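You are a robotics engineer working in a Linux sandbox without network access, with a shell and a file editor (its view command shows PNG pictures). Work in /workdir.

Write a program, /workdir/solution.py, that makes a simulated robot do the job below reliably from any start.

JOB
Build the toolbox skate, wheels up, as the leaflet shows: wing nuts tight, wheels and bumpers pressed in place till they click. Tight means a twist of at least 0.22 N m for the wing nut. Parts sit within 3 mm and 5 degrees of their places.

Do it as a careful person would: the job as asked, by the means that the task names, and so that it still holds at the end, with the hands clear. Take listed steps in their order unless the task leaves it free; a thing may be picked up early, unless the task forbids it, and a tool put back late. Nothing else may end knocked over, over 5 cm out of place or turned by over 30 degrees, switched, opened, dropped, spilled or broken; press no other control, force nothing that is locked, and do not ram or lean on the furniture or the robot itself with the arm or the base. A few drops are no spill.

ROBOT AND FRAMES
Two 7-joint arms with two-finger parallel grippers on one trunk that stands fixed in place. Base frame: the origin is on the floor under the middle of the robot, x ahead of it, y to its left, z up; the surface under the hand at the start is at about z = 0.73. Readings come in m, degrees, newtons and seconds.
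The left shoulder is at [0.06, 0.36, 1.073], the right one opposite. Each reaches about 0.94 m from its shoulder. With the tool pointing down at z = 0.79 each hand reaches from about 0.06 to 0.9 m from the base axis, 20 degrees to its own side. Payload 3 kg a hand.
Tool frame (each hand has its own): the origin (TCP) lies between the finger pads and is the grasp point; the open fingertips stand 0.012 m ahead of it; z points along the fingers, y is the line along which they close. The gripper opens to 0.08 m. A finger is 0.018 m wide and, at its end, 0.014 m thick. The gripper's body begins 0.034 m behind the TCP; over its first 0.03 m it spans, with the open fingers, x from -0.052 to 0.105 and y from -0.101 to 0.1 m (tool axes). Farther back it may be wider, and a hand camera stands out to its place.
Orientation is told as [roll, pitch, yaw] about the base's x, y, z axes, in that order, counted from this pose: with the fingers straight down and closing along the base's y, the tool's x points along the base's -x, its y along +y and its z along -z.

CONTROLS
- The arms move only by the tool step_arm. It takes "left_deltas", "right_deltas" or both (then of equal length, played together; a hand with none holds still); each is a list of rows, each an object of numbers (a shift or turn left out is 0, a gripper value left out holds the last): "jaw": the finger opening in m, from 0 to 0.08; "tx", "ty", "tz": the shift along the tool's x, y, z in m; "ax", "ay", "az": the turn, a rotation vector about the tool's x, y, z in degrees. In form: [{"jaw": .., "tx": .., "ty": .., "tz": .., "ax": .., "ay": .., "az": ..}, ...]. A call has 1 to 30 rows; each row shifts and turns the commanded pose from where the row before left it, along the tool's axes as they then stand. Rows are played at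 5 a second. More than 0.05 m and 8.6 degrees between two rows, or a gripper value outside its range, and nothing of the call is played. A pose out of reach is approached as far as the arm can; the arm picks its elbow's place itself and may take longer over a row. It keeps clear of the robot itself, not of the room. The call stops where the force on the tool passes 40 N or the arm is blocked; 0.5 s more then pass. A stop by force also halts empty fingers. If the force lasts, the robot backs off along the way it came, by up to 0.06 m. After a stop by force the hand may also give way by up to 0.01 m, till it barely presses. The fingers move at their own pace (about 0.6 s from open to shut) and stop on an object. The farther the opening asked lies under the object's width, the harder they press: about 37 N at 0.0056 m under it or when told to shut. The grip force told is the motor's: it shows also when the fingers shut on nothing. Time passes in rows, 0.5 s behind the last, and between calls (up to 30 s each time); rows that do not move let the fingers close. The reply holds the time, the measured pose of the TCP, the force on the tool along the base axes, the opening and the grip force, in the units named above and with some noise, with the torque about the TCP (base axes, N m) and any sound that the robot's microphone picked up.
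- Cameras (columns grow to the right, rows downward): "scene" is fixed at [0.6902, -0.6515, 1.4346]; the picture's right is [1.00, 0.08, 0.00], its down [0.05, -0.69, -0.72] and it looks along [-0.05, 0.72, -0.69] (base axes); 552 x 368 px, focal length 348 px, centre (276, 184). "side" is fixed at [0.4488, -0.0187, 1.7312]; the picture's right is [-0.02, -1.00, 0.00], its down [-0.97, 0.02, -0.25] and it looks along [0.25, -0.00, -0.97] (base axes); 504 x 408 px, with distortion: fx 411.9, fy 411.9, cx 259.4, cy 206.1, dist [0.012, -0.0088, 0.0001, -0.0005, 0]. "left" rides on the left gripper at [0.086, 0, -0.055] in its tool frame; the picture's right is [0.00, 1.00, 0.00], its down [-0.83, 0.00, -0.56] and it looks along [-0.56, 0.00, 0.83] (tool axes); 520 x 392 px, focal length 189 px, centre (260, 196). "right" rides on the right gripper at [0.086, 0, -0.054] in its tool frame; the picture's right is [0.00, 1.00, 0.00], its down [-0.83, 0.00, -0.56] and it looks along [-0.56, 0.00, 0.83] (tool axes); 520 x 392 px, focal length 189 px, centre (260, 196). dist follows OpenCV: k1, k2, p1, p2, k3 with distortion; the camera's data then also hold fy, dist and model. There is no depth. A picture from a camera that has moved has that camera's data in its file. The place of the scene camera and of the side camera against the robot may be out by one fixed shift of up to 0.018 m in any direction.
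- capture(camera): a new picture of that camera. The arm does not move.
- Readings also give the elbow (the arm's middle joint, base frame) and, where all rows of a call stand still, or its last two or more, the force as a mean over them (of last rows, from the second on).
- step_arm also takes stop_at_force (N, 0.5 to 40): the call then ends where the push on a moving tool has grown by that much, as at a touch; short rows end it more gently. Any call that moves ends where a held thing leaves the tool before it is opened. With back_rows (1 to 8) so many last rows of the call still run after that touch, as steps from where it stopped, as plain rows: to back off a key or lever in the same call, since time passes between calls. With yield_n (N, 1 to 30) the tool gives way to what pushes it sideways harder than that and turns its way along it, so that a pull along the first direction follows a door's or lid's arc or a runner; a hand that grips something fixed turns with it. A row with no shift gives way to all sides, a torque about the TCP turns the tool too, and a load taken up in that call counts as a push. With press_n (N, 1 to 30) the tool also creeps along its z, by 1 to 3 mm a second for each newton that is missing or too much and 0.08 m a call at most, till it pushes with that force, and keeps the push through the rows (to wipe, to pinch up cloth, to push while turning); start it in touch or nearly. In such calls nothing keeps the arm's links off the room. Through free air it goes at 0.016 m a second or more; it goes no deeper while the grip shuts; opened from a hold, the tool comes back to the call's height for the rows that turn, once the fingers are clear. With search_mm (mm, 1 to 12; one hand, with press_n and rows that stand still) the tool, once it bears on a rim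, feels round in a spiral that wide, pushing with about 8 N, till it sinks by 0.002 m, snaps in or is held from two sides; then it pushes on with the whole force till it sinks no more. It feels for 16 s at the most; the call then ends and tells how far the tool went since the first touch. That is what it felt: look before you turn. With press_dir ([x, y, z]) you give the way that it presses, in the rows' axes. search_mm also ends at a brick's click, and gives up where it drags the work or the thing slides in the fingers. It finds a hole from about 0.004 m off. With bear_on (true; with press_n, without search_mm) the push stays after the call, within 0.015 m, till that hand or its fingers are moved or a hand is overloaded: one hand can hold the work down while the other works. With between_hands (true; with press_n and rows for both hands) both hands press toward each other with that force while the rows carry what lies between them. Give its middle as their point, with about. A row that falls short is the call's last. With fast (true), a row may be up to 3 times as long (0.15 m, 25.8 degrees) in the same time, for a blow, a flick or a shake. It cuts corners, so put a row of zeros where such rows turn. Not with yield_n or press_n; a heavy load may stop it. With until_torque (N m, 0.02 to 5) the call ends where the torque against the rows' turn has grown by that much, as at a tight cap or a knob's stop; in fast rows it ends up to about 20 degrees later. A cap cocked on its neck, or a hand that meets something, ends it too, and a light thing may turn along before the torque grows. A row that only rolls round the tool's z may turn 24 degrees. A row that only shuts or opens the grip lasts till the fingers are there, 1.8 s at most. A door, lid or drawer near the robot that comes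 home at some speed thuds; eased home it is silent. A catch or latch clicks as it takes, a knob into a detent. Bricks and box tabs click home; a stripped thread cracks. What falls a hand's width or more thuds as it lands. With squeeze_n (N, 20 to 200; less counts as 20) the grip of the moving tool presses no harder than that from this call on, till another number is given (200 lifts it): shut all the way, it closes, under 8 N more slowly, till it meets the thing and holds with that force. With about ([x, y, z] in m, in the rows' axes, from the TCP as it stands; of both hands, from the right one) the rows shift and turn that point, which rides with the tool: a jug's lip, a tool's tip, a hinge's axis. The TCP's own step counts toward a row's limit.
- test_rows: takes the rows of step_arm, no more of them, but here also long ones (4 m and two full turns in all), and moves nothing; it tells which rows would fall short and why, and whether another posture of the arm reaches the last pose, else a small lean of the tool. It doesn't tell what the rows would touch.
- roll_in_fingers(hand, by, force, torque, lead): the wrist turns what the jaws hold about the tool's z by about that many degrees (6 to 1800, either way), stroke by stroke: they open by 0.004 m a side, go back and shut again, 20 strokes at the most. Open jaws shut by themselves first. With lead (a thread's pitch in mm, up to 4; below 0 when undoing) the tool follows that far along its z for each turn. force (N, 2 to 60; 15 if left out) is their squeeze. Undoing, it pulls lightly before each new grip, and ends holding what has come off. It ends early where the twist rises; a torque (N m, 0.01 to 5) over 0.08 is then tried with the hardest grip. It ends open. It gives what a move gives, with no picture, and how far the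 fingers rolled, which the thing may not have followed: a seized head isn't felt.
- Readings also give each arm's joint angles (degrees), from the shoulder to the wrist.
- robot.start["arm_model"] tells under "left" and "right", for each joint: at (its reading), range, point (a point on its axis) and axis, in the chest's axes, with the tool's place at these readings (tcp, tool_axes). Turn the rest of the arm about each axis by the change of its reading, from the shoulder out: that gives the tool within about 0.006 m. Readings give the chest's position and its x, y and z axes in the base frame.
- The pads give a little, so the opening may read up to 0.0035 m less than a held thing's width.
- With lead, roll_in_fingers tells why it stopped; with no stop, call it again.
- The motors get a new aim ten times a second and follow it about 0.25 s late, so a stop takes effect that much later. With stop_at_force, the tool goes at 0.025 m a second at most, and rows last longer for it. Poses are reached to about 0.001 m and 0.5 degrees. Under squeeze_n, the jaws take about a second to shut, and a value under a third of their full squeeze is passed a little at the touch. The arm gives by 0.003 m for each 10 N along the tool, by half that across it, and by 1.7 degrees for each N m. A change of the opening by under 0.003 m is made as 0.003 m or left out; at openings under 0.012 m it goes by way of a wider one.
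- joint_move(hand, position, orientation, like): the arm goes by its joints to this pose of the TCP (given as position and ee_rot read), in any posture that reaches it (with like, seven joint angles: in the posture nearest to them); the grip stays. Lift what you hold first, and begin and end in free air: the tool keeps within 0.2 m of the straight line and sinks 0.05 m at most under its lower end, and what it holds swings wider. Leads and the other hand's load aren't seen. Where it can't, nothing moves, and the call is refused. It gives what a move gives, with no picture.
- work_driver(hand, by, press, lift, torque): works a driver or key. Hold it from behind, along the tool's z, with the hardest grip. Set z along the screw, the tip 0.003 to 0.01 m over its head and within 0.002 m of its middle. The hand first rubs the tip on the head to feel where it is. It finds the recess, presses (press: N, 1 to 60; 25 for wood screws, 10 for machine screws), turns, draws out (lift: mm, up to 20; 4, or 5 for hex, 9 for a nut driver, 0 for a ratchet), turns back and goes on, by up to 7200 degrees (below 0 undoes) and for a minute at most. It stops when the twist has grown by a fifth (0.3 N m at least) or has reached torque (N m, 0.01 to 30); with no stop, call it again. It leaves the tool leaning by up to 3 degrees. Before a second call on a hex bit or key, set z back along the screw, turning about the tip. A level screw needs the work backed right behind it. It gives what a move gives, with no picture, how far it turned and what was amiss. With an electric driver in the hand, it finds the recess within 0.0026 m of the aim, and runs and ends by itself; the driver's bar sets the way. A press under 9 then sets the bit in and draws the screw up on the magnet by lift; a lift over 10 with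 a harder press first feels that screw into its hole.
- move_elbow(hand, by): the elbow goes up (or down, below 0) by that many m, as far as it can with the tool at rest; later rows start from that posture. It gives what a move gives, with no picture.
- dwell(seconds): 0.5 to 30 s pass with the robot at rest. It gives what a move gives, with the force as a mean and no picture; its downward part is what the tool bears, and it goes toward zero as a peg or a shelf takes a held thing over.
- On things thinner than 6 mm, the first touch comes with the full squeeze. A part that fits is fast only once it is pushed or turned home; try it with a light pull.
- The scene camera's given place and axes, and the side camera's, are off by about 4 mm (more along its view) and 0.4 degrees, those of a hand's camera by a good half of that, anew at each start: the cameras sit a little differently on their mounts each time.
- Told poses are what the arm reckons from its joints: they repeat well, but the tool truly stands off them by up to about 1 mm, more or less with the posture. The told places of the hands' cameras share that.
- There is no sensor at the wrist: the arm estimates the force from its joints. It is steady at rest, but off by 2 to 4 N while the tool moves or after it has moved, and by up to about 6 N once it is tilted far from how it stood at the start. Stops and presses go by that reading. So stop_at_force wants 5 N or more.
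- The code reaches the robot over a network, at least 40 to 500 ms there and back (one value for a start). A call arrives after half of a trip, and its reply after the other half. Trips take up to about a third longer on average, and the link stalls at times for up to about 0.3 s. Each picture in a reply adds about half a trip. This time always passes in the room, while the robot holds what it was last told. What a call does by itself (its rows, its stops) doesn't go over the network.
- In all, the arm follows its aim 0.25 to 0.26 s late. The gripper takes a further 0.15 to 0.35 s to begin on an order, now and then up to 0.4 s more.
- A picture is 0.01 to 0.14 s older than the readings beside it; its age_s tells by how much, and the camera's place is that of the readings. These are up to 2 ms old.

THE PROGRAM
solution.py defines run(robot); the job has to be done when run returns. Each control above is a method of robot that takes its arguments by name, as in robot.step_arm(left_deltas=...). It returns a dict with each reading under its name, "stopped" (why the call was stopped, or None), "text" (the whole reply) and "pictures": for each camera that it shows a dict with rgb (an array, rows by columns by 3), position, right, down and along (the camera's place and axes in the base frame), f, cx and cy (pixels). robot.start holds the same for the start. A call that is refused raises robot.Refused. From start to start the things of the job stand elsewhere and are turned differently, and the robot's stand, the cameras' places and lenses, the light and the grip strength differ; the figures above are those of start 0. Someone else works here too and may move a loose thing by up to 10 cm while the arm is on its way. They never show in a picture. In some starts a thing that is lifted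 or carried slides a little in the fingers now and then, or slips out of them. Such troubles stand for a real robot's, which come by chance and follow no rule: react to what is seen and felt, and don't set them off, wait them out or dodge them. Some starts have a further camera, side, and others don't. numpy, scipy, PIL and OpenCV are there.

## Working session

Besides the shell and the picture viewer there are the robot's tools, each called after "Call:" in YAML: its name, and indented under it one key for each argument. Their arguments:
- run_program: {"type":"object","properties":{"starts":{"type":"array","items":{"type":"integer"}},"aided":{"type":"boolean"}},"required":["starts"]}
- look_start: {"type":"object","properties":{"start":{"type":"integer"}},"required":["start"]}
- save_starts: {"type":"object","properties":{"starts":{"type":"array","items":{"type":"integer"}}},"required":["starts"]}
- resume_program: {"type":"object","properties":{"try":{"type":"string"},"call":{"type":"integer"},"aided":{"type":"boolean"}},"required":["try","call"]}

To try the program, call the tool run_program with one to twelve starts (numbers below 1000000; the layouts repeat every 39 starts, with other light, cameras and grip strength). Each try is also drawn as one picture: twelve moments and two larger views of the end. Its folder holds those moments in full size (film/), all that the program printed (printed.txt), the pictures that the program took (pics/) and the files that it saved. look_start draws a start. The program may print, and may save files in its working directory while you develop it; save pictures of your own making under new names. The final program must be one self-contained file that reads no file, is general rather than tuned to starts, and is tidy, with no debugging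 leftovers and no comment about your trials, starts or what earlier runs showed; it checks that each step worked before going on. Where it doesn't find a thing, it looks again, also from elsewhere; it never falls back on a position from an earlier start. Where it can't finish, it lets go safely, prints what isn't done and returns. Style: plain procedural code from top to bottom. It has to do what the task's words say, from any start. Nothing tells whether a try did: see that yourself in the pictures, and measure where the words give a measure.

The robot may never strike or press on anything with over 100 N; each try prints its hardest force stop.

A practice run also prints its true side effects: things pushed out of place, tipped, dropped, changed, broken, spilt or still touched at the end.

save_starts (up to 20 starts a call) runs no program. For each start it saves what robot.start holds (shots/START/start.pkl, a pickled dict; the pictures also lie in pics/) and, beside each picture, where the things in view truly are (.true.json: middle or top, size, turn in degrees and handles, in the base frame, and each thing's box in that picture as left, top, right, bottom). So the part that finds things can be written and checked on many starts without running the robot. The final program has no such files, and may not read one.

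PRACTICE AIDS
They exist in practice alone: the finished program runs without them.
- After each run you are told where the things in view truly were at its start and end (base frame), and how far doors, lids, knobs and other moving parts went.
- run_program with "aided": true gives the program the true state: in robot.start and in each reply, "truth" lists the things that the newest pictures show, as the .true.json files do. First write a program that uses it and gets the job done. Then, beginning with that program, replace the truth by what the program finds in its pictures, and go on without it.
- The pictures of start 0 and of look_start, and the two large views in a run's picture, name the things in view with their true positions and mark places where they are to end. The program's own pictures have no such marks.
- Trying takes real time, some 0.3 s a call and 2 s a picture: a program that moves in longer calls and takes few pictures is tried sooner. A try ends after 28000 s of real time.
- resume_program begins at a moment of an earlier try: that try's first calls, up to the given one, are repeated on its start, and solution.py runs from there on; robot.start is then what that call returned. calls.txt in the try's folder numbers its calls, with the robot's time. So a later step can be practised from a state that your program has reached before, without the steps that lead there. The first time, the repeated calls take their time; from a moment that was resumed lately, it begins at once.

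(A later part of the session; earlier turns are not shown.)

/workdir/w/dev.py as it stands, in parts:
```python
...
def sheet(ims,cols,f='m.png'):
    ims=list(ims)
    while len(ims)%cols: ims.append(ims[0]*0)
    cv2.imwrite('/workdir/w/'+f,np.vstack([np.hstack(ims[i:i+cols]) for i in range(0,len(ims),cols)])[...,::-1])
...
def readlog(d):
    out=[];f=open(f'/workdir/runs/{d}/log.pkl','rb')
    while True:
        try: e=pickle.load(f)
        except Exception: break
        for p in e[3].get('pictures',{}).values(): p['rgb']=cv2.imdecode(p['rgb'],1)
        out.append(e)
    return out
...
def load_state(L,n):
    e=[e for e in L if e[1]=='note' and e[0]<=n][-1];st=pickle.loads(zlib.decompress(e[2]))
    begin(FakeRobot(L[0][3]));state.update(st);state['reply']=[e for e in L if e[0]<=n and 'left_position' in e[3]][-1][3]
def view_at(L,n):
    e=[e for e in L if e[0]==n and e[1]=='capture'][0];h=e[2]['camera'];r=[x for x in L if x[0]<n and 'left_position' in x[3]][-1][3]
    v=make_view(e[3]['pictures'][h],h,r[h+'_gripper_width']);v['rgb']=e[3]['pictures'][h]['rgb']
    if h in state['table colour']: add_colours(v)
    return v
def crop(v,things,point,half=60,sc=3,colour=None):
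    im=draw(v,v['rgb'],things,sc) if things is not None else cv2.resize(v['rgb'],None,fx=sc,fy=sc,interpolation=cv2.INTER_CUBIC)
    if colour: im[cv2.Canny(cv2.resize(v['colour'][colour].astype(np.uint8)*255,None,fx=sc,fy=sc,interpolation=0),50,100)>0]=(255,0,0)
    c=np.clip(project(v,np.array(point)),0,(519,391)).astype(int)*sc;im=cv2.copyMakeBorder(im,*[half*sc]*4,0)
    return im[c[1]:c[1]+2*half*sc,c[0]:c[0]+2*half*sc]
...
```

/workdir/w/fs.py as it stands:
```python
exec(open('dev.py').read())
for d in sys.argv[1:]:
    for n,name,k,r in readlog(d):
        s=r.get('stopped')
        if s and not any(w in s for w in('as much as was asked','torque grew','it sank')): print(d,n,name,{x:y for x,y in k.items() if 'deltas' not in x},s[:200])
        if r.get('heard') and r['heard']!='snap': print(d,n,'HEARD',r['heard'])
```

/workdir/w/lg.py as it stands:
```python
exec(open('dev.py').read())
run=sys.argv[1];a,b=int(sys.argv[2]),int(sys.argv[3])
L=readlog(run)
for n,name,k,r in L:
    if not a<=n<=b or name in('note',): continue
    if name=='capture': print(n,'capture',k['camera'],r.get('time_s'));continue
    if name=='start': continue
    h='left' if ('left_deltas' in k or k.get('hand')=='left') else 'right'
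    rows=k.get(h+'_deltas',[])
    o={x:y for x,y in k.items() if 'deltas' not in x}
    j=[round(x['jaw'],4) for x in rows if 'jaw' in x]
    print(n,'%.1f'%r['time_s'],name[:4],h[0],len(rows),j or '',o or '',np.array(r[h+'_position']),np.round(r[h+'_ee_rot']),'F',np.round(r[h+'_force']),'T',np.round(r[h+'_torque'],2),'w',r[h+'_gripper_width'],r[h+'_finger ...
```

Call:
run_program:
  starts: [147,161,163,166,168,170,172,175]

```text
start 147: the program ran to its end; ended at 1166 s after 447 calls; force stops 0; side effects: none; picture: runs/040_start147/film.png
truly, at the start (base frame, m): wheel fork middle [0.767, 0.53, 0.751], turned -179.0 degrees; wheel fork middle [0.584, 0.408, 0.751], turned 163.0 degrees; wheel fork middle [0.66, 0.314, 0.751], turned 97.0 degrees; wheel fork middle [0.441, 0.289, 0.751], turned -129.0 degrees; wing nut middle [0.632, -0.288, 0.739], turned -122.0 degrees; wing nut middle [0.504, -0.173, 0.739], turned -136.0 degrees; wing nut middle [0.526, -0.3, 0.739], turned -177.0 degrees; wing nut middle [0.507, 0.133, 0.739], turned -88.0 degrees; skate wheel middle [0.676, 0.451, 0.75], turned -67.0 degrees; skate wheel middle [0.822, 0.36, 0.75], turned 73.0 degrees; skate wheel middle [0.822, -0.075, 0.749], turned -112.0 degrees; skate wheel middle [0.811, -0.147, 0.75], turned -113.0 degrees; corner bumper middle [0.862, -0.306, 0.737], turned 87.0 degrees; corner bumper middle [0.913, -0.213, 0.737], turned 150.0 degrees; corner bumper middle [0.622, -0.163, 0.737], turned 19.0 degrees; corner bumper middle [0.701, -0.168, 0.737], turned -67.0 degrees
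truly, at the end (base frame, m): wheel fork middle [0.685, 0.003, 0.759], turned -180.0 degrees; wheel fork middle [0.603, 0.177, 0.759], turned 0.0 degrees; wheel fork middle [0.685, 0.177, 0.759], turned 1.0 degrees; wheel fork middle [0.603, 0.003, 0.759], turned -180.0 degrees; wing nut middle [0.686, 0.035, 0.751], turned -44.0 degrees; wing nut middle [0.685, 0.145, 0.751], turned -9.0 degrees; wing nut middle [0.604, 0.034, 0.751], turned -52.0 degrees; wing nut middle [0.603, 0.144, 0.751], turned -31.0 degrees; skate wheel middle [0.604, -0.023, 0.773], turned 0.0 degrees; skate wheel middle [0.685, -0.023, 0.773], turned 0.0 degrees; skate wheel middle [0.684, 0.203, 0.773], turned 1.0 degrees; skate wheel middle [0.603, 0.203, 0.773], turned 179.0 degrees; corner bumper middle [0.708, -0.068, 0.745], turned -150.0 degrees; corner bumper middle [0.582, -0.069, 0.745], turned -135.0 degrees; corner bumper middle [0.707, 0.248, 0.745], turned -103.0 degrees; corner bumper middle [0.581, 0.247, 0.745], turned -139.0 degrees
{'fork': 4, 'wing nut': 4, 'wheel': 4, 'bumper': 4} failures 0

start 161: the program ran to its end; ended at 1221 s after 468 calls; force stops 0; side effects: none; picture: runs/040_start161/film.png
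truly, at the start (base frame, m): wheel fork middle [0.387, 0.131, 0.751], turned -94.0 degrees; wheel fork middle [0.477, 0.342, 0.751], turned -114.0 degrees; wheel fork middle [0.619, 0.349, 0.751], turned 7.0 degrees; wheel fork middle [0.833, 0.423, 0.751], turned -38.0 degrees; wing nut middle [0.62, -0.335, 0.739], turned 173.0 degrees; wing nut middle [0.765, -0.141, 0.739], turned -146.0 degrees; wing nut middle [0.752, -0.354, 0.739], turned 162.0 degrees; wing nut middle [0.712, -0.236, 0.739], turned 80.0 degrees; skate wheel middle [0.734, 0.149, 0.76], turned -89.0 degrees; skate wheel middle [0.734, 0.079, 0.76], turned -89.0 degrees; skate wheel middle [0.735, -0.075, 0.756], turned 123.0 degrees; skate wheel middle [0.747, 0.27, 0.75], turned -47.0 degrees; corner bumper middle [0.387, -0.215, 0.737], turned -1.0 degrees; corner bumper middle [0.555, -0.246, 0.737], turned -134.0 degrees; corner bumper middle [0.846, -0.267, 0.737], turned 22.0 degrees; corner bumper middle [0.621, -0.222, 0.737], turned -152.0 degrees
truly, at the end (base frame, m): wheel fork middle [0.555, 0.127, 0.759], turned 0.0 degrees; wheel fork middle [0.636, -0.047, 0.759], turned 180.0 degrees; wheel fork middle [0.554, -0.046, 0.759], turned 180.0 degrees; wheel fork middle [0.637, 0.127, 0.759], turned 0.0 degrees; wing nut middle [0.554, 0.096, 0.751], turned -39.0 degrees; wing nut middle [0.554, -0.014, 0.751], turned -121.0 degrees; wing nut middle [0.636, 0.095, 0.751], turned -141.0 degrees; wing nut middle [0.636, -0.015, 0.751], turned 143.0 degrees; skate wheel middle [0.637, 0.153, 0.773], turned -1.0 degrees; skate wheel middle [0.636, -0.073, 0.773], turned -1.0 degrees; skate wheel middle [0.555, 0.153, 0.773], turned 1.0 degrees; skate wheel middle [0.554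, -0.072, 0.773], turned 0.0 degrees; corner bumper middle [0.659, 0.198, 0.745], turned 135.0 degrees; corner bumper middle [0.531, -0.117, 0.745], turned -75.0 degrees; corner bumper middle [0.657, -0.118, 0.745], turned 67.0 degrees; corner bumper middle [0.533, 0.199, 0.745], turned -121.0 degrees
Trying again: the wing nut is not where it was seen.
Trying again: stopped in row 5 (right hand): the held thing left the tool; the commanded pose is now the measured one.
{'fork': 4, 'wing nut': 4, 'wheel': 4, 'bumper': 4} failures 2

start 163: the program ran to its end; ended at 1413 s after 459 calls; force stops 0; side effects: none; picture: runs/040_start163/film.png
truly, at the start (base frame, m): wheel fork middle [0.405, 0.072, 0.751], turned 85.0 degrees; wheel fork middle [0.469, 0.363, 0.751], turned 152.0 degrees; wheel fork middle [0.651, 0.282, 0.751], turned 60.0 degrees; wheel fork middle [0.765, 0.417, 0.751], turned -124.0 degrees; wing nut middle [0.876, -0.227, 0.739], turned -40.0 degrees; wing nut middle [0.556, -0.23, 0.739], turned 104.0 degrees; wing nut middle [0.623, -0.198, 0.739], turned 51.0 degrees; wing nut middle [0.786, -0.284, 0.739], turned 180.0 degrees; skate wheel middle [0.563, 0.374, 0.75], turned 1.0 degrees; skate wheel middle [0.716, 0.17, 0.756], turned -152.0 degrees; skate wheel middle [0.757, 0.315, 0.75], turned -61.0 degrees; skate wheel middle [0.754, -0.06, 0.76], turned -80.0 degrees; corner bumper middle [0.41, 0.011, 0.737], turned -120.0 degrees; corner bumper middle [0.665, -0.265, 0.737], turned -152.0 degrees; corner bumper middle [0.856, -0.298, 0.737], turned 135.0 degrees; corner bumper middle [0.786, -0.137, 0.737], turned -80.0 degrees
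truly, at the end (base frame, m): wheel fork middle [0.554, 0.126, 0.759], turned 0.0 degrees; wheel fork middle [0.553, -0.048, 0.759], turned 180.0 degrees; wheel fork middle [0.635, 0.126, 0.759], turned 0.0 degrees; wheel fork middle [0.635, -0.049, 0.759], turned 180.0 degrees; wing nut middle [0.554, 0.094, 0.751], turned -43.0 degrees; wing nut middle [0.553, -0.016, 0.751], turned 136.0 degrees; wing nut middle [0.635, -0.016, 0.751], turned 129.0 degrees; wing nut middle [0.636, 0.094, 0.751], turned -81.0 degrees; skate wheel middle [0.554, 0.152, 0.773], turned 179.0 degrees; skate wheel middle [0.635, 0.152, 0.773], turned 180.0 degrees; skate wheel middle [0.553, -0.074, 0.773], turned 1.0 degrees; skate wheel middle [0.635, -0.075, 0.773], turned -180.0 degrees; corner bumper middle [0.658, 0.196, 0.745], turned 133.0 degrees; corner bumper middle [0.657, -0.12, 0.745], turned 120.0 degrees; corner bumper middle [0.531, -0.119, 0.745], turned -165.0 degrees; corner bumper middle [0.532, 0.197, 0.745], turned 37.0 degrees
Trying again: stopped in row 30 (right hand): the held thing left the tool; the commanded pose is now the measured one.
Trying again: stopped in row 8 (left hand): the held thing left the tool; the commanded pose is now the measured one.
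Trying again: stopped in row 11 (left hand): the held thing left the tool; the commanded pose is now the measured one.
Trying again: stopped in row 11 (left hand): the held thing left the tool; the commanded pose is now the measured one.
Trying again: stopped in row 21 (left hand): the held thing left the tool; the commanded pose is now the measured one.
{'fork': 4, 'wing nut': 4, 'wheel': 4, 'bumper': 4} failures 5

start 166: the program ran to its end; ended at 834 s after 381 calls; force stops 0; side effects: none; picture: runs/040_start166/film.png
truly, at the start (base frame, m): wheel fork middle [0.555, 0.196, 0.751], turned -146.0 degrees; wheel fork middle [0.704, 0.332, 0.751], turned -79.0 degrees; wheel fork middle [0.659, 0.178, 0.751], turned -89.0 degrees; wheel fork middle [0.728, 0.27, 0.751], turned 92.0 degrees; wing nut middle [0.612, -0.382, 0.739], turned 164.0 degrees; wing nut middle [0.905, -0.37, 0.739], turned -80.0 degrees; wing nut middle [0.712, -0.292, 0.739], turned -144.0 degrees; wing nut middle [0.814, -0.321, 0.739], turned 174.0 degrees; skate wheel middle [0.795, 0.195, 0.75], turned -165.0 degrees; skate wheel middle [0.745, -0.043, 0.76], turned -82.0 degrees; skate wheel middle [0.776, 0.102, 0.75], turned -45.0 degrees; skate wheel middle [0.708, -0.444, 0.75], turned 100.0 degrees; corner bumper middle [0.598, -0.274, 0.737], turned 13.0 degrees; corner bumper middle [0.408, -0.362, 0.737], turned 30.0 degrees; corner bumper middle [0.49, -0.309, 0.737], turned 151.0 degrees; corner bumper middle [0.399, -0.093, 0.737], turned -146.0 degrees
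truly, at the end (base frame, m): wheel fork middle [0.636, -0.147, 0.759], turned -180.0 degrees; wheel fork middle [0.555, -0.147, 0.759], turned 180.0 degrees; wheel fork middle [0.637, 0.028, 0.759], turned 0.0 degrees; wheel fork middle [0.573, 0.05, 0.763], turned 8.0 degrees; wing nut middle [0.612, -0.382, 0.739], turned 164.0 degrees; wing nut middle [0.905, -0.37, 0.739], turned -80.0 degrees; wing nut middle [0.712, -0.292, 0.739], turned -144.0 degrees; wing nut middle [0.814, -0.321, 0.739], turned 174.0 degrees; skate wheel middle [0.795, 0.195, 0.75], turned -165.0 degrees; skate wheel middle [0.745, -0.043, 0.76], turned -82.0 degrees; skate wheel middle [0.776, 0.102, 0.75], turned -45.0 degrees; skate wheel middle [0.708, -0.444, 0.75], turned 100.0 degrees; corner bumper middle [0.598, -0.274, 0.737], turned 13.0 degrees; corner bumper middle [0.408, -0.362, 0.737], turned 30.0 degrees; corner bumper middle [0.49, -0.309, 0.737], turned 151.0 degrees; corner bumper middle [0.399, -0.093, 0.737], turned -146.0 degrees
Trying again: stopped in row 18 (left hand): the held thing left the tool; the commanded pose is now the measured one.
Not done: 1 of the 4 forks are not mounted.
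Not done: 4 of the 4 wing nuts are not mounted.
Not done: 4 of the 4 wheels are not mounted.
Not done: 4 of the 4 bumpers are not mounted.
{'fork': 3, 'wing nut': 0, 'wheel': 0, 'bumper': 0} failures 8

start 168: the program ran to its end; ended at 1174 s after 443 calls; force stops 2, the hardest at 40 N; side effects: none; picture: runs/040_start168/film.png
truly, at the start (base frame, m): wheel fork middle [0.528, 0.194, 0.751], turned 1.0 degrees; wheel fork middle [0.574, 0.309, 0.751], turned -142.0 degrees; wheel fork middle [0.742, 0.297, 0.751], turned -100.0 degrees; wheel fork middle [0.873, 0.332, 0.751], turned 145.0 degrees; wing nut middle [0.657, -0.264, 0.739], turned -135.0 degrees; wing nut middle [0.504, 0.022, 0.739], turned -52.0 degrees; wing nut middle [0.775, -0.21, 0.739], turned 4.0 degrees; wing nut middle [0.71, -0.218, 0.739], turned -170.0 degrees; skate wheel middle [0.776, 0.129, 0.76], turned -84.0 degrees; skate wheel middle [0.789, 0.213, 0.75], turned 162.0 degrees; skate wheel middle [0.827, -0.334, 0.75], turned 121.0 degrees; skate wheel middle [0.586, -0.256, 0.75], turned 146.0 degrees; corner bumper middle [0.76, -0.159, 0.737], turned -178.0 degrees; corner bumper middle [0.853, -0.26, 0.737], turned 73.0 degrees; corner bumper middle [0.461, -0.1, 0.737], turned -96.0 degrees; corner bumper middle [0.618, -0.346, 0.737], turned 179.0 degrees
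truly, at the end (base frame, m): wheel fork middle [0.604, 0.128, 0.759], turned 0.0 degrees; wheel fork middle [0.603, -0.045, 0.759], turned 179.0 degrees; wheel fork middle [0.684, -0.047, 0.759], turned 179.0 degrees; wheel fork middle [0.686, 0.128, 0.759], turned -1.0 degrees; wing nut middle [0.685, 0.096, 0.751], turned 158.0 degrees; wing nut middle [0.603, -0.014, 0.751], turned -39.0 degrees; wing nut middle [0.603, 0.096, 0.751], turned 175.0 degrees; wing nut middle [0.685, -0.014, 0.751], turned -32.0 degrees; skate wheel middle [0.686, 0.154, 0.773], turned 0.0 degrees; skate wheel middle [0.684, -0.073, 0.773], turned 180.0 degrees; skate wheel middle [0.603, -0.071, 0.773], turned -1.0 degrees; skate wheel middle [0.604, 0.154, 0.773], turned 180.0 degrees; corner bumper middle [0.582, 0.199, 0.745], turned -90.0 degrees; corner bumper middle [0.706, -0.118, 0.745], turned 177.0 degrees; corner bumper middle [0.708, 0.198, 0.745], turned 83.0 degrees; corner bumper middle [0.58, -0.117, 0.745], turned 45.0 degrees
{'fork': 4, 'wing nut': 4, 'wheel': 4, 'bumper': 4} failures 0

start 170: the program ran to its end; ended at 1279 s after 464 calls; force stops 0; side effects: none; picture: runs/040_start170/film.png
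truly, at the start (base frame, m): wheel fork middle [0.627, 0.271, 0.751], turned 105.0 degrees; wheel fork middle [0.573, 0.355, 0.751], turned 99.0 degrees; wheel fork middle [0.865, 0.318, 0.751], turned 176.0 degrees; wheel fork middle [0.742, 0.334, 0.751], turned -134.0 degrees; wing nut middle [0.833, -0.259, 0.739], turned -129.0 degrees; wing nut middle [0.673, -0.359, 0.739], turned -37.0 degrees; wing nut middle [0.536, -0.37, 0.739], turned 2.0 degrees; wing nut middle [0.539, -0.214, 0.739], turned -34.0 degrees; skate wheel middle [0.769, 0.084, 0.76], turned -89.0 degrees; skate wheel middle [0.794, 0.193, 0.75], turned 97.0 degrees; skate wheel middle [0.742, -0.268, 0.75], turned -152.0 degrees; skate wheel middle [0.924, -0.285, 0.75], turned -81.0 degrees; corner bumper middle [0.49, -0.084, 0.737], turned -5.0 degrees; corner bumper middle [0.743, -0.37, 0.737], turned 36.0 degrees; corner bumper middle [0.812, -0.203, 0.737], turned 6.0 degrees; corner bumper middle [0.461, -0.335, 0.737], turned 56.0 degrees
truly, at the end (base frame, m): wheel fork middle [0.604, -0.097, 0.759], turned -180.0 degrees; wheel fork middle [0.686, -0.096, 0.759], turned -180.0 degrees; wheel fork middle [0.604, 0.077, 0.759], turned 0.0 degrees; wheel fork middle [0.686, 0.077, 0.759], turned 0.0 degrees; wing nut middle [0.686, 0.045, 0.751], turned -71.0 degrees; wing nut middle [0.686, -0.065, 0.751], turned 134.0 degrees; wing nut middle [0.604, 0.045, 0.751], turned 147.0 degrees; wing nut middle [0.604, -0.065, 0.751], turned 131.0 degrees; skate wheel middle [0.686, 0.103, 0.773], turned -1.0 degrees; skate wheel middle [0.605, -0.123, 0.773], turned 180.0 degrees; skate wheel middle [0.687, -0.122, 0.773], turned 0.0 degrees; skate wheel middle [0.604, 0.103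, 0.773], turned 0.0 degrees; corner bumper middle [0.708, 0.148, 0.745], turned 117.0 degrees; corner bumper middle [0.708, -0.168, 0.745], turned -43.0 degrees; corner bumper middle [0.582, 0.148, 0.745], turned -53.0 degrees; corner bumper middle [0.582, -0.168, 0.745], turned 131.0 degrees
Trying again: stopped in row 8 (left hand): the held thing left the tool; the commanded pose is now the measured one.
{'fork': 4, 'wing nut': 4, 'wheel': 4, 'bumper': 4} failures 1

start 172: the program ran to its end; ended at 1243 s after 467 calls; force stops 0; side effects: none; picture: runs/040_start172/film.png
truly, at the start (base frame, m): wheel fork middle [0.571, 0.384, 0.751], turned -106.0 degrees; wheel fork middle [0.461, 0.334, 0.751], turned 25.0 degrees; wheel fork middle [0.714, 0.367, 0.751], turned -59.0 degrees; wheel fork middle [0.759, 0.495, 0.751], turned 80.0 degrees; wing nut middle [0.589, -0.101, 0.739], turned -97.0 degrees; wing nut middle [0.742, -0.218, 0.739], turned -158.0 degrees; wing nut middle [0.8, -0.092, 0.739], turned -148.0 degrees; wing nut middle [0.704, 0.123, 0.739], turned 90.0 degrees; skate wheel middle [0.853, 0.424, 0.75], turned -103.0 degrees; skate wheel middle [0.677, -0.088, 0.75], turned -32.0 degrees; skate wheel middle [0.765, 0.151, 0.756], turned 31.0 degrees; skate wheel middle [0.414, 0.016, 0.75], turned -104.0 degrees; corner bumper middle [0.616, -0.164, 0.737], turned 52.0 degrees; corner bumper middle [0.678, -0.242, 0.737], turned -63.0 degrees; corner bumper middle [0.846, -0.23, 0.737], turned 164.0 degrees; corner bumper middle [0.489, -0.232, 0.737], turned 59.0 degrees
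truly, at the end (base frame, m): wheel fork middle [0.633, 0.052, 0.759], turned 179.0 degrees; wheel fork middle [0.553, 0.228, 0.759], turned -2.0 degrees; wheel fork middle [0.636, 0.226, 0.759], turned -1.0 degrees; wheel fork middle [0.55, 0.054, 0.759], turned 179.0 degrees; wing nut middle [0.635, 0.195, 0.751], turned -25.0 degrees; wing nut middle [0.633, 0.085, 0.751], turned 122.0 degrees; wing nut middle [0.553, 0.196, 0.751], turned -107.0 degrees; wing nut middle [0.551, 0.086, 0.751], turned 158.0 degrees; skate wheel middle [0.636, 0.252, 0.774], turned 0.0 degrees; skate wheel middle [0.55, 0.028, 0.773], turned -1.0 degrees; skate wheel middle [0.554, 0.254, 0.773], turned -2.0 degrees; skate wheel middle [0.632, 0.026, 0.773], turned -1.0 degrees; corner bumper middle [0.532, 0.299, 0.745], turned 81.0 degrees; corner bumper middle [0.653, -0.019, 0.745], turned -153.0 degrees; corner bumper middle [0.527, -0.017, 0.745], turned -32.0 degrees; corner bumper middle [0.658, 0.297, 0.745], turned -157.0 degrees
Trying again: the wing nut has slid too far in the fingers.
Trying again: stopped in row 12 (left hand): the held thing left the tool; the commanded pose is now the measured one.
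Trying again: stopped in row 13 (right hand): the held thing left the tool; the commanded pose is now the measured one.
{'fork': 4, 'wing nut': 4, 'wheel': 4, 'bumper': 4} failures 3

start 175: the program ran to its end; ended at 1287 s after 478 calls; force stops 0; side effects: none; picture: runs/040_start175/film.png
truly, at the start (base frame, m): wheel fork middle [0.826, 0.253, 0.751], turned -108.0 degrees; wheel fork middle [0.63, 0.29, 0.751], turned -14.0 degrees; wheel fork middle [0.728, 0.348, 0.751], turned 170.0 degrees; wheel fork middle [0.493, 0.359, 0.751], turned -149.0 degrees; wing nut middle [0.444, -0.103, 0.739], turned -105.0 degrees; wing nut middle [0.346, -0.301, 0.739], turned 110.0 degrees; wing nut middle [0.675, -0.252, 0.739], turned 164.0 degrees; wing nut middle [0.504, -0.236, 0.739], turned -102.0 degrees; skate wheel middle [0.456, 0.085, 0.75], turned 142.0 degrees; skate wheel middle [0.455, 0.159, 0.75], turned -32.0 degrees; skate wheel middle [0.758, -0.37, 0.75], turned 25.0 degrees; skate wheel middle [0.747, -0.229, 0.75], turned -130.0 degrees; corner bumper middle [0.877, -0.329, 0.737], turned 3.0 degrees; corner bumper middle [0.462, -0.42, 0.737], turned -3.0 degrees; corner bumper middle [0.435, -0.255, 0.737], turned -97.0 degrees; corner bumper middle [0.832, -0.263, 0.737], turned 76.0 degrees
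truly, at the end (base frame, m): wheel fork middle [0.553, 0.078, 0.759], turned 0.0 degrees; wheel fork middle [0.635, 0.078, 0.759], turned 1.0 degrees; wheel fork middle [0.636, -0.096, 0.759], turned -180.0 degrees; wheel fork middle [0.554, -0.097, 0.759], turned -180.0 degrees; wing nut middle [0.636, -0.064, 0.751], turned 155.0 degrees; wing nut middle [0.635, 0.046, 0.751], turned 117.0 degrees; wing nut middle [0.553, 0.045, 0.751], turned -86.0 degrees; wing nut middle [0.554, -0.065, 0.751], turned -26.0 degrees; skate wheel middle [0.552, 0.103, 0.773], turned 2.0 degrees; skate wheel middle [0.636, -0.122, 0.773], turned 180.0 degrees; skate wheel middle [0.554, -0.123, 0.773], turned 0.0 degrees; skate wheel middle [0.635, 0.104, 0.773], turned 0.0 degrees; corner bumper middle [0.659, -0.167, 0.745], turned 145.0 degrees; corner bumper middle [0.656, 0.149, 0.745], turned -152.0 degrees; corner bumper middle [0.533, -0.168, 0.745], turned -104.0 degrees; corner bumper middle [0.53, 0.148, 0.745], turned -29.0 degrees
Trying again: stopped in row 14 (left hand): the held thing left the tool; the commanded pose is now the measured one.
Trying again: stopped in row 7 (right hand): the held thing left the tool; the commanded pose is now the measured one.
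{'fork': 4, 'wing nut': 4, 'wheel': 4, 'bumper': 4} failures 2
```

```bash
cd /workdir/w; cut -c1-150 ../runs/040_start166/notes.txt | sed -n 18,140p; python fs.py 040_start168 040_start163 040_start166 | cut -c1-220
```

```text
52 117s tumbled 0.22 0.19 [591.9 30.8 763.3] 77.90
52 117s spot fork [0.563 -0.015 0.738] 0.12
53 121s elbow 30.91 [-1.4 44.4 40.6 107.2 -41.2 44.0 -157.8]
54 123s elbow 13.60 [17.9 36.7 19.3 109.0 -19.1 37.3 -170.8] [-0.1 -0.1 0.0]
59 129s tumbled 0.16 0.21 [595.0 40.8 752.9] 170.67
59 129s PLAN fork left 3 0 1.22 [0.705 0.333 0.752]
61 135s refind fork 0.65 [-0.7 -0.5 0.1] 0.35
63 140s grip fork 36.00 39.20 [0.3 -0.3 -0.6]
66 149s in hand fork 0.89 [0.1 -0.2 0.6 -0.1 0.0 -0.0] 0.90 [-0.6 -0.3 1.0 -0.0 -0.1 -0.1]
66 149s deck [0.9 0.4] [0.5 -0.1 0.5]
69 154s fork over 0.03
71 156s hangs 0.23
72 156s deck [0.9 0.5] [0.2 0.1 0.1]
72 156s seat fork 0.83 [0.3 -0.4 0.0]
72 156s PLAN fork right 1 13 1.56 [0.555 0.196 0.752]
73 163s unwind [9.6 -10.3 -49.5 140.7 -10.7 46.6 -21.9]
74 165s unwound [-38.2 -6.2 -1.7 140.4 0.1 45.8 -29.7]
75 170s elbow -33.61 [22.3 60.8 34.5 74.5 -36.7 55.9 -60.1]
76 172s elbow -0.09 [46.4 54.0 0.0 76.2 0.0 49.9 -77.4] [-0.2 0.1 -0.0]
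77 172s refind fork 0.75 [-0.8 -0.7 0.1] 0.12
79 177s grip fork 36.00 38.50 [-0.1 -0.0 -0.1]
81 183s in hand fork 0.86 [0.5 -0.9 0.0 0.0 -0.7 -0.0] 0.88 [0.5 -0.9 0.2 0.1 -1.1 -0.0]
81 183s deck [0.8 0.5] [-0.5 -0.1 0.5]
83 188s fork over -0.29
85 190s hangs 0.26
86 190s deck [0.8 0.5] [-0.7 -0.2 0.3]
86 190s seat fork 0.70 [-0.2 1.3 0.0]
86 190s LOOK
103 222s spot fork [0.573 0.075 0.738] 0.45
106 234s elbow 28.64 [-12.3 39.6 41.5 116.2 -41.0 39.9 -84.2]
107 235s elbow 11.04 [10.5 31.4 18.1 118.2 -17.0 33.0 -99.4] [0.3 -0.6 -0.3]
110 238s tumbled 0.26 0.21 [596.9 37.6 750.4] 159.55
110 238s spot fork [0.573 0.032 0.738] 0.39
116 252s tumbled 0.26 0.22 [594.5 36.0 757.0] 78.57
116 252s spot fork [0.213 -0.470 0.738] 0.34
116 252s spot fork [0.228 -0.275 0.738] 0.30
116 252s spot fork [0.240 0.150 0.738] 0.29
116 252s spot fork [0.225 -0.430 0.738] 0.23
116 252s spot fork [0.235 -0.200 0.738] 0.23
116 252s spot fork [0.225 -0.318 0.738] 0.19
116 252s LOOK
133 282s spot fork [0.573 0.032 0.738] 0.50
139 297s tumbled 0.29 0.22 [561.6 47.8 751.8] 84.00
139 297s spot fork [0.570 0.075 0.738] 0.47
145 309s tumbled 0.27 0.25 [595.2 20.8 762.7] 101.75
145 309s spot fork [0.238 0.247 0.738] 0.24
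145 309s spot fork [0.235 0.205 0.738] 0.23
145 309s spot fork [0.238 0.162 0.738] 0.22
145 309s spot fork [0.225 -0.470 0.738] 0.12
145 309s spot fork [0.218 -0.593 0.738] 0.10
145 309s spot fork [0.230 -0.358 0.738] 0.10
145 309s LOOK
162 341s spot fork [0.568 0.040 0.738] 0.44
168 357s tumbled 0.27 0.23 [596.3 29.6 754.7] 170.45
168 357s spot fork [0.528 -0.190 0.738] 0.39
169 363s unwind [17.9 -11.0 -57.6 139.8 -12.6 46.9 -20.5]
170 366s unwound [-39.5 -6.2 -0.3 140.5 0.0 45.6 -29.7]
176 376s tumbled 0.04 0.05 [531.4 -178.9 831.3] 160.62
176 376s spot fork [0.568 0.082 0.738] 0.34
181 389s elbow -32.92 [7.7 50.5 39.1 95.1 -39.7 49.7 -156.5]
182 391s elbow -12.53 [26.9 42.8 15.9 96.8 -15.7 43.1 -169.6] [-0.2 -0.2 -0.6]
183 391s tumbled 0.20 0.26 [592.4 37.5 763.0] 112.08
183 391s spot fork [0.580 -0.000 0.738] 0.27
188 404s elbow 27.46 [68.9 43.1 -36.3 106.4 36.7 42.5 72.1]
189 405s elbow 16.55 [56.6 38.3 -22.8 107.6 22.5 38.4 80.4] [0.5 -0.4 0.0]
190 405s tumbled 0.20 0.26 [592.7 42.7 749.4] 97.98
190 405s spot fork [0.308 0.367 0.738] 0.25
190 405s spot fork [0.265 0.367 0.738] 0.22
190 405s spot fork [0.645 0.090 0.738] 0.19
195 419s elbow -27.19 [17.0 56.9 28.7 75.7 -29.4 54.8 -168.2]
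196 420s elbow -20.79 [21.6 55.1 22.0 76.0 -22.4 53.2 -171.2] [0.1 0.6 -0.3]
197 420s tumbled 0.08 0.04 [634.8 86.9 753.3] 118.00
197 420s spot fork [0.350 0.367 0.738] 0.18
197 420s LOOK
215 457s spot fork [0.575 0.027 0.738] 0.40
216 466s elbow 34.82 [-10.4 45.8 45.8 109.6 -46.3 45.6 -158.3]
217 467s elbow 13.18 [13.5 35.1 19.6 112.0 -19.1 36.4 -174.4] [-0.0 -0.2 -0.5]
222 474s tumbled 0.22 0.20 [595.6 25.3 746.6] 173.16
222 474s spot fork [0.580 0.070 0.738] 0.38
228 485s tumbled 0.34 0.22 [599.0 40.8 751.0] 113.49
228 485s spot fork [0.220 -0.330 0.738] 0.27
228 485s spot fork [0.230 0.145 0.738] 0.26
228 485s spot fork [0.220 -0.373 0.738] 0.23
228 485s spot fork [0.228 -0.030 0.738] 0.17
234 500s tumbled 0.02 0.08 [256.3 -47.2 832.9] 160.60
234 500s spot fork [0.220 -0.418 0.738] 0.15
234 500s spot fork [0.215 -0.460 0.738] 0.14
234 500s LOOK
252 540s spot fork [0.568 0.040 0.738] 0.53
253 548s elbow -34.50 [-0.4 48.6 42.9 102.0 -43.6 47.8 -156.0]
254 550s elbow -7.03 [29.0 37.9 9.7 104.4 -9.3 38.7 -175.8] [-0.1 0.2 0.0]
259 556s tumbled 0.29 0.26 [595.6 21.0 760.8] 105.97
259 556s spot fork [0.603 -0.680 0.738] 0.36
260 563s elbow 30.22 [6.5 44.5 -39.6 105.9 39.1 44.5 -34.7]
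261 564s elbow 13.17 [-12.2 37.1 -18.8 107.7 17.7 38.3 -22.0] [2.6 0.7 1.6]
266 570s tumbled 0.05 0.09 [579.9 -670.1 739.8] 129.91
266 570s spot fork [0.565 0.082 0.738] 0.34
267 578s elbow -27.35 [12.4 47.6 33.1 96.0 -33.6 47.0 -159.4]
268 579s elbow -12.46 [27.0 42.5 15.9 97.3 -15.8 42.6 -169.4] [1.2 0.5 0.1]
273 585s tumbled 0.22 0.21 [593.4 31.4 755.7] 105.00
273 585s spot fork [0.510 0.372 0.738] 0.32
274 592s unwind [20.9 -12.9 -60.4 140.1 -15.5 47.4 -18.4]
275 594s unwound [-38.7 -6.0 -1.3 140.3 0.1 45.7 -30.0]
281 604s tumbled 0.02 0.04 [494.7 353.0 847.4] 41.39
281 604s spot fork [0.568 -0.003 0.738] 0.28
287 619s tumbled 0.14 0.12 [581.4 43.5 750.1] 119.68
287 619s spot fork [0.385 0.372 0.738] 0.27
287 619s spot fork [0.538 -0.210 0.738] 0.19
295 638s tumbled 0.03 0.01 [518.1 -223.0 832.0] 127.43
295 638s spot fork [0.580 -0.213 0.738] 0.17
300 652s elbow -26.32 [-29.9 34.1 43.3 126.1 -41.7 35.1 -155.7]
301 653s elbow -5.04 [5.2 24.7 9.9 128.6 -8.6 27.3 -178.0] [0.3 0.8 0.5]
302 653s tumbled 0.04 0.03 [553.9 -209.0 755.5] 95.13
302 653s LOOK
319 689s spot fork [0.570 0.035 0.738] 0.50
320 696s elbow 29.94 [-7.5 41.9 41.3 112.1 -41.1 42.1 -161.6]
321 698s elbow 11.02 [15.4 33.3 17.1 114.4 -16.2 34.8 -177.0] [-0.9 -0.3 0.1]
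326 707s tumbled 0.30 0.24 [594.2 36.4 755.2] 113.64
326 707s spot fork [0.568 0.077 0.738] 0.47
332 721s tumbled 0.29 0.30 [595.0 30.5 757.7] 171.26
332 721s spot fork [0.533 0.055 0.738] 0.27
338 734s tumbled 0.07 0.22 [568.8 45.7 744.6] 167.24
338 734s spot fork [0.560 -0.213 0.738] 0.25
040_start168 183 step_arm {'stop_at_force': 6} stopped in row 5 (right hand): the force on the tool passed its limit at 40 N (the readings are from after the stop); the commanded pose is now the measured one
040_start168 226 step_arm {'press_n': 6} stopped in row 17 (right hand): the force on the tool passed its limit at 40 N (the readings are from after the stop); the commanded pose is now the measured one
040_start163 61 step_arm {} stopped in row 30 (right hand): the held thing left the tool; the commanded pose is now the measured one
040_start163 243 step_arm {} stopped in row 8 (left hand): the held thing left the tool; the commanded pose is now the measured one
040_start163 311 step_arm {} stopped in row 11 (left hand): the held thing left the tool; the commanded pose is now the measured one
040_start163 322 step_arm {} stopped in row 11 (left hand): the held thing left the tool; the commanded pose is now the measured one
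040_start163 396 step_arm {} stopped in row 21 (left hand): the held thing left the tool; the commanded pose is now the measured one
040_start166 34 step_arm {} stopped in row 18 (left hand): the held thing left the tool; the commanded pose is now the measured one
```

View /workdir/runs/040_start166/film.png

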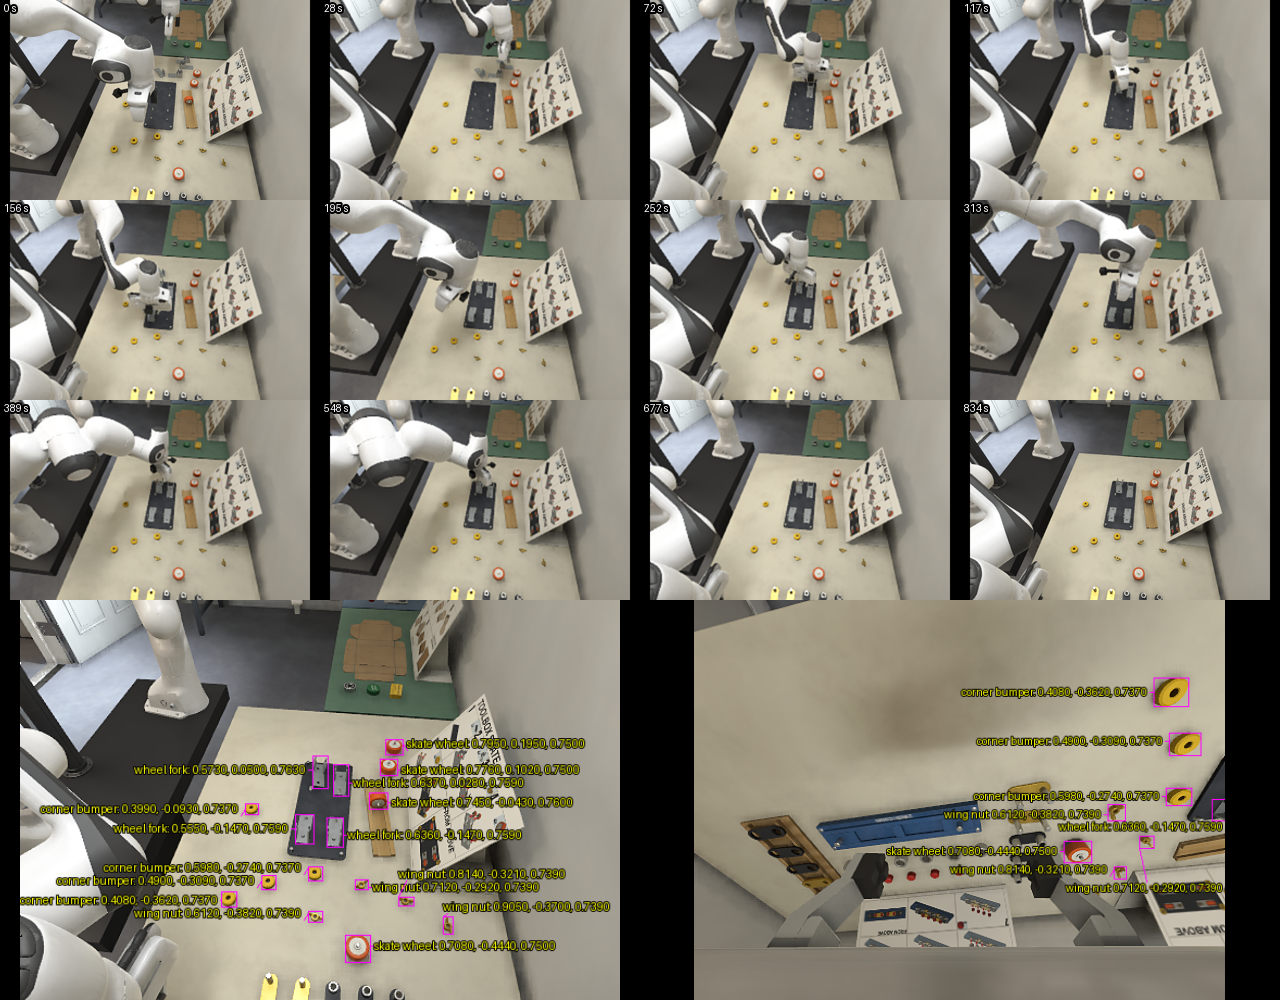

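```bash
cd /workdir/w; cut -c1-150 ../runs/040_start166/notes.txt | sed -n 1,18p; python lg.py 040_start166 33 52 | cut -c1-170; cat > t40.py <<'E'
exec(open('dev.py').read())
L=readlog('040_start166');load_state(L,103)
caps=[e[0] for e in L if e[1]=='capture' and 103<e[0]<=116];print(caps)
vs=[view_at(L,n) for n in caps]
p=np.array([0.573,0.05,0.755])
sheet([crop(v,None,p,70,3) for v in vs[:3]]+[crop(v,None,p,70,3,'fork') for v in vs[3:6]],3)
E
python t40.py
```

```text
18 35s PLAN fork left 0 13 0.52 [0.660 0.178 0.752]
20 57s refind fork 0.83 [-1.5 0.4 0.0] 0.29
22 62s grip fork 36.00 38.70 [-0.1 0.2 0.5]
24 65s in hand fork 0.93 [-0.2 -0.1 -0.3 -0.1 -0.3 -0.1] 0.93 [-0.1 -0.1 -0.4 -0.1 -0.4 -0.1]
24 65s deck [0.8 0.6] [-0.2 0.5 -0.1]
26 70s fork over 0.54
28 72s hangs 0.17
29 72s deck [0.8 0.7] [-0.3 0.5 0.2]
29 72s seat fork 0.74 [0.5 -0.4 0.0]
29 72s PLAN fork left 2 13 1.01 [0.729 0.271 0.752]
31 78s refind fork 0.72 [-0.4 -0.4 0.2] 0.26
33 83s grip fork 36.00 38.50 [-0.1 -0.7 0.2]
34 87s FAILED stopped in row 18 (left hand): the held thing left the tool; the comma
36 89s hangs 0.23
40 95s spot fork [0.575 0.067 0.738] 0.39
46 105s tumbled 0.29 0.17 [590.7 37.1 758.8] 78.97
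46 105s spot fork [0.575 0.025 0.738] 0.37
52 117s tumbled 0.22 0.19 [591.9 30.8 763.3] 77.90
33 82.7 step l 1 [0.0]  [0.7024 0.269  0.7499] [ 0. -0.  1.] F [-1.  2. -0.] T [-0.13 -0.18  0.21] w 0.036 38.5 J   
34 86.9 step l 18   [0.5538 0.0526 0.797 ] [  0.   0. -90.] F [1. 2. 0.] T [-0.24  0.13  0.23] w 0.0 30.2 J  stopped in row 18 (left hand): the held thing left the tool; 
35 89.1 step l 6 [0.048]  [0.5533 0.0528 0.8425] [  0.   0. -90.] F [ 3.  3. -2.] T [-0.44  0.11  0.25] w 0.0484 0.1 J   
36 capture left None
37 91.0 step l 5 [0.08]  [0.554  0.053  0.8794] [   0.    0. -100.] F [1. 4. 0.] T [-0.3   0.04  0.23] w 0.0799 0.0 J   
38 capture left None
39 94.8 step l 15 [0.08]  [0.5544 0.0523 0.8799] [0. 0. 0.] F [-1.  1. -1.] T [-0.18 -0.14  0.2 ] w 0.0799 0.1 J   
40 capture left None
41 99.0 step l 12 [0.08]  [0.5756 0.0683 0.8149] [ 0.  0. 80.] F [ 1.  2. -0.] T [-0.16 -0.02  0.05] w 0.0799 0.1 J   
42 capture left None
43 102.2 step l 12 [0.08]  [0.5744 0.0672 0.8149] [ 0. -0.  0.] F [-1.  2. -1.] T [-0.13 -0.14  0.31] w 0.0799 0.1 J   
44 capture left None
45 105.4 step l 12 [0.08]  [0.575  0.0672 0.8142] [ -0.   0. -80.] F [-1.  2. -0.] T [-0.12 -0.04  0.12] w 0.0799 0.0 J   
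46 capture left None
47 110.4 step l 12 [0.08]  [0.5752 0.0252 0.8163] [-0.  0. -0.] F [ 0.  4. -0.] T [-0.28  0.07  0.3 ] w 0.0799 0.1 J   
48 capture left None
49 113.6 step l 12 [0.08]  [0.5751 0.0251 0.8149] [  0.  -0. -80.] F [ 0.  3. -0.] T [-0.15 -0.08  0.15] w 0.0799 0.1 J   
50 capture left None
51 116.8 step l 12 [0.08]  [0.5749 0.0249 0.8149] [   0.   -0. -160.] F [1. 2. 0.] T [-0.15  0.11  0.07] w 0.0799 0.1 J   
52 capture left None
[105, 108, 110, 112, 114, 116]
```

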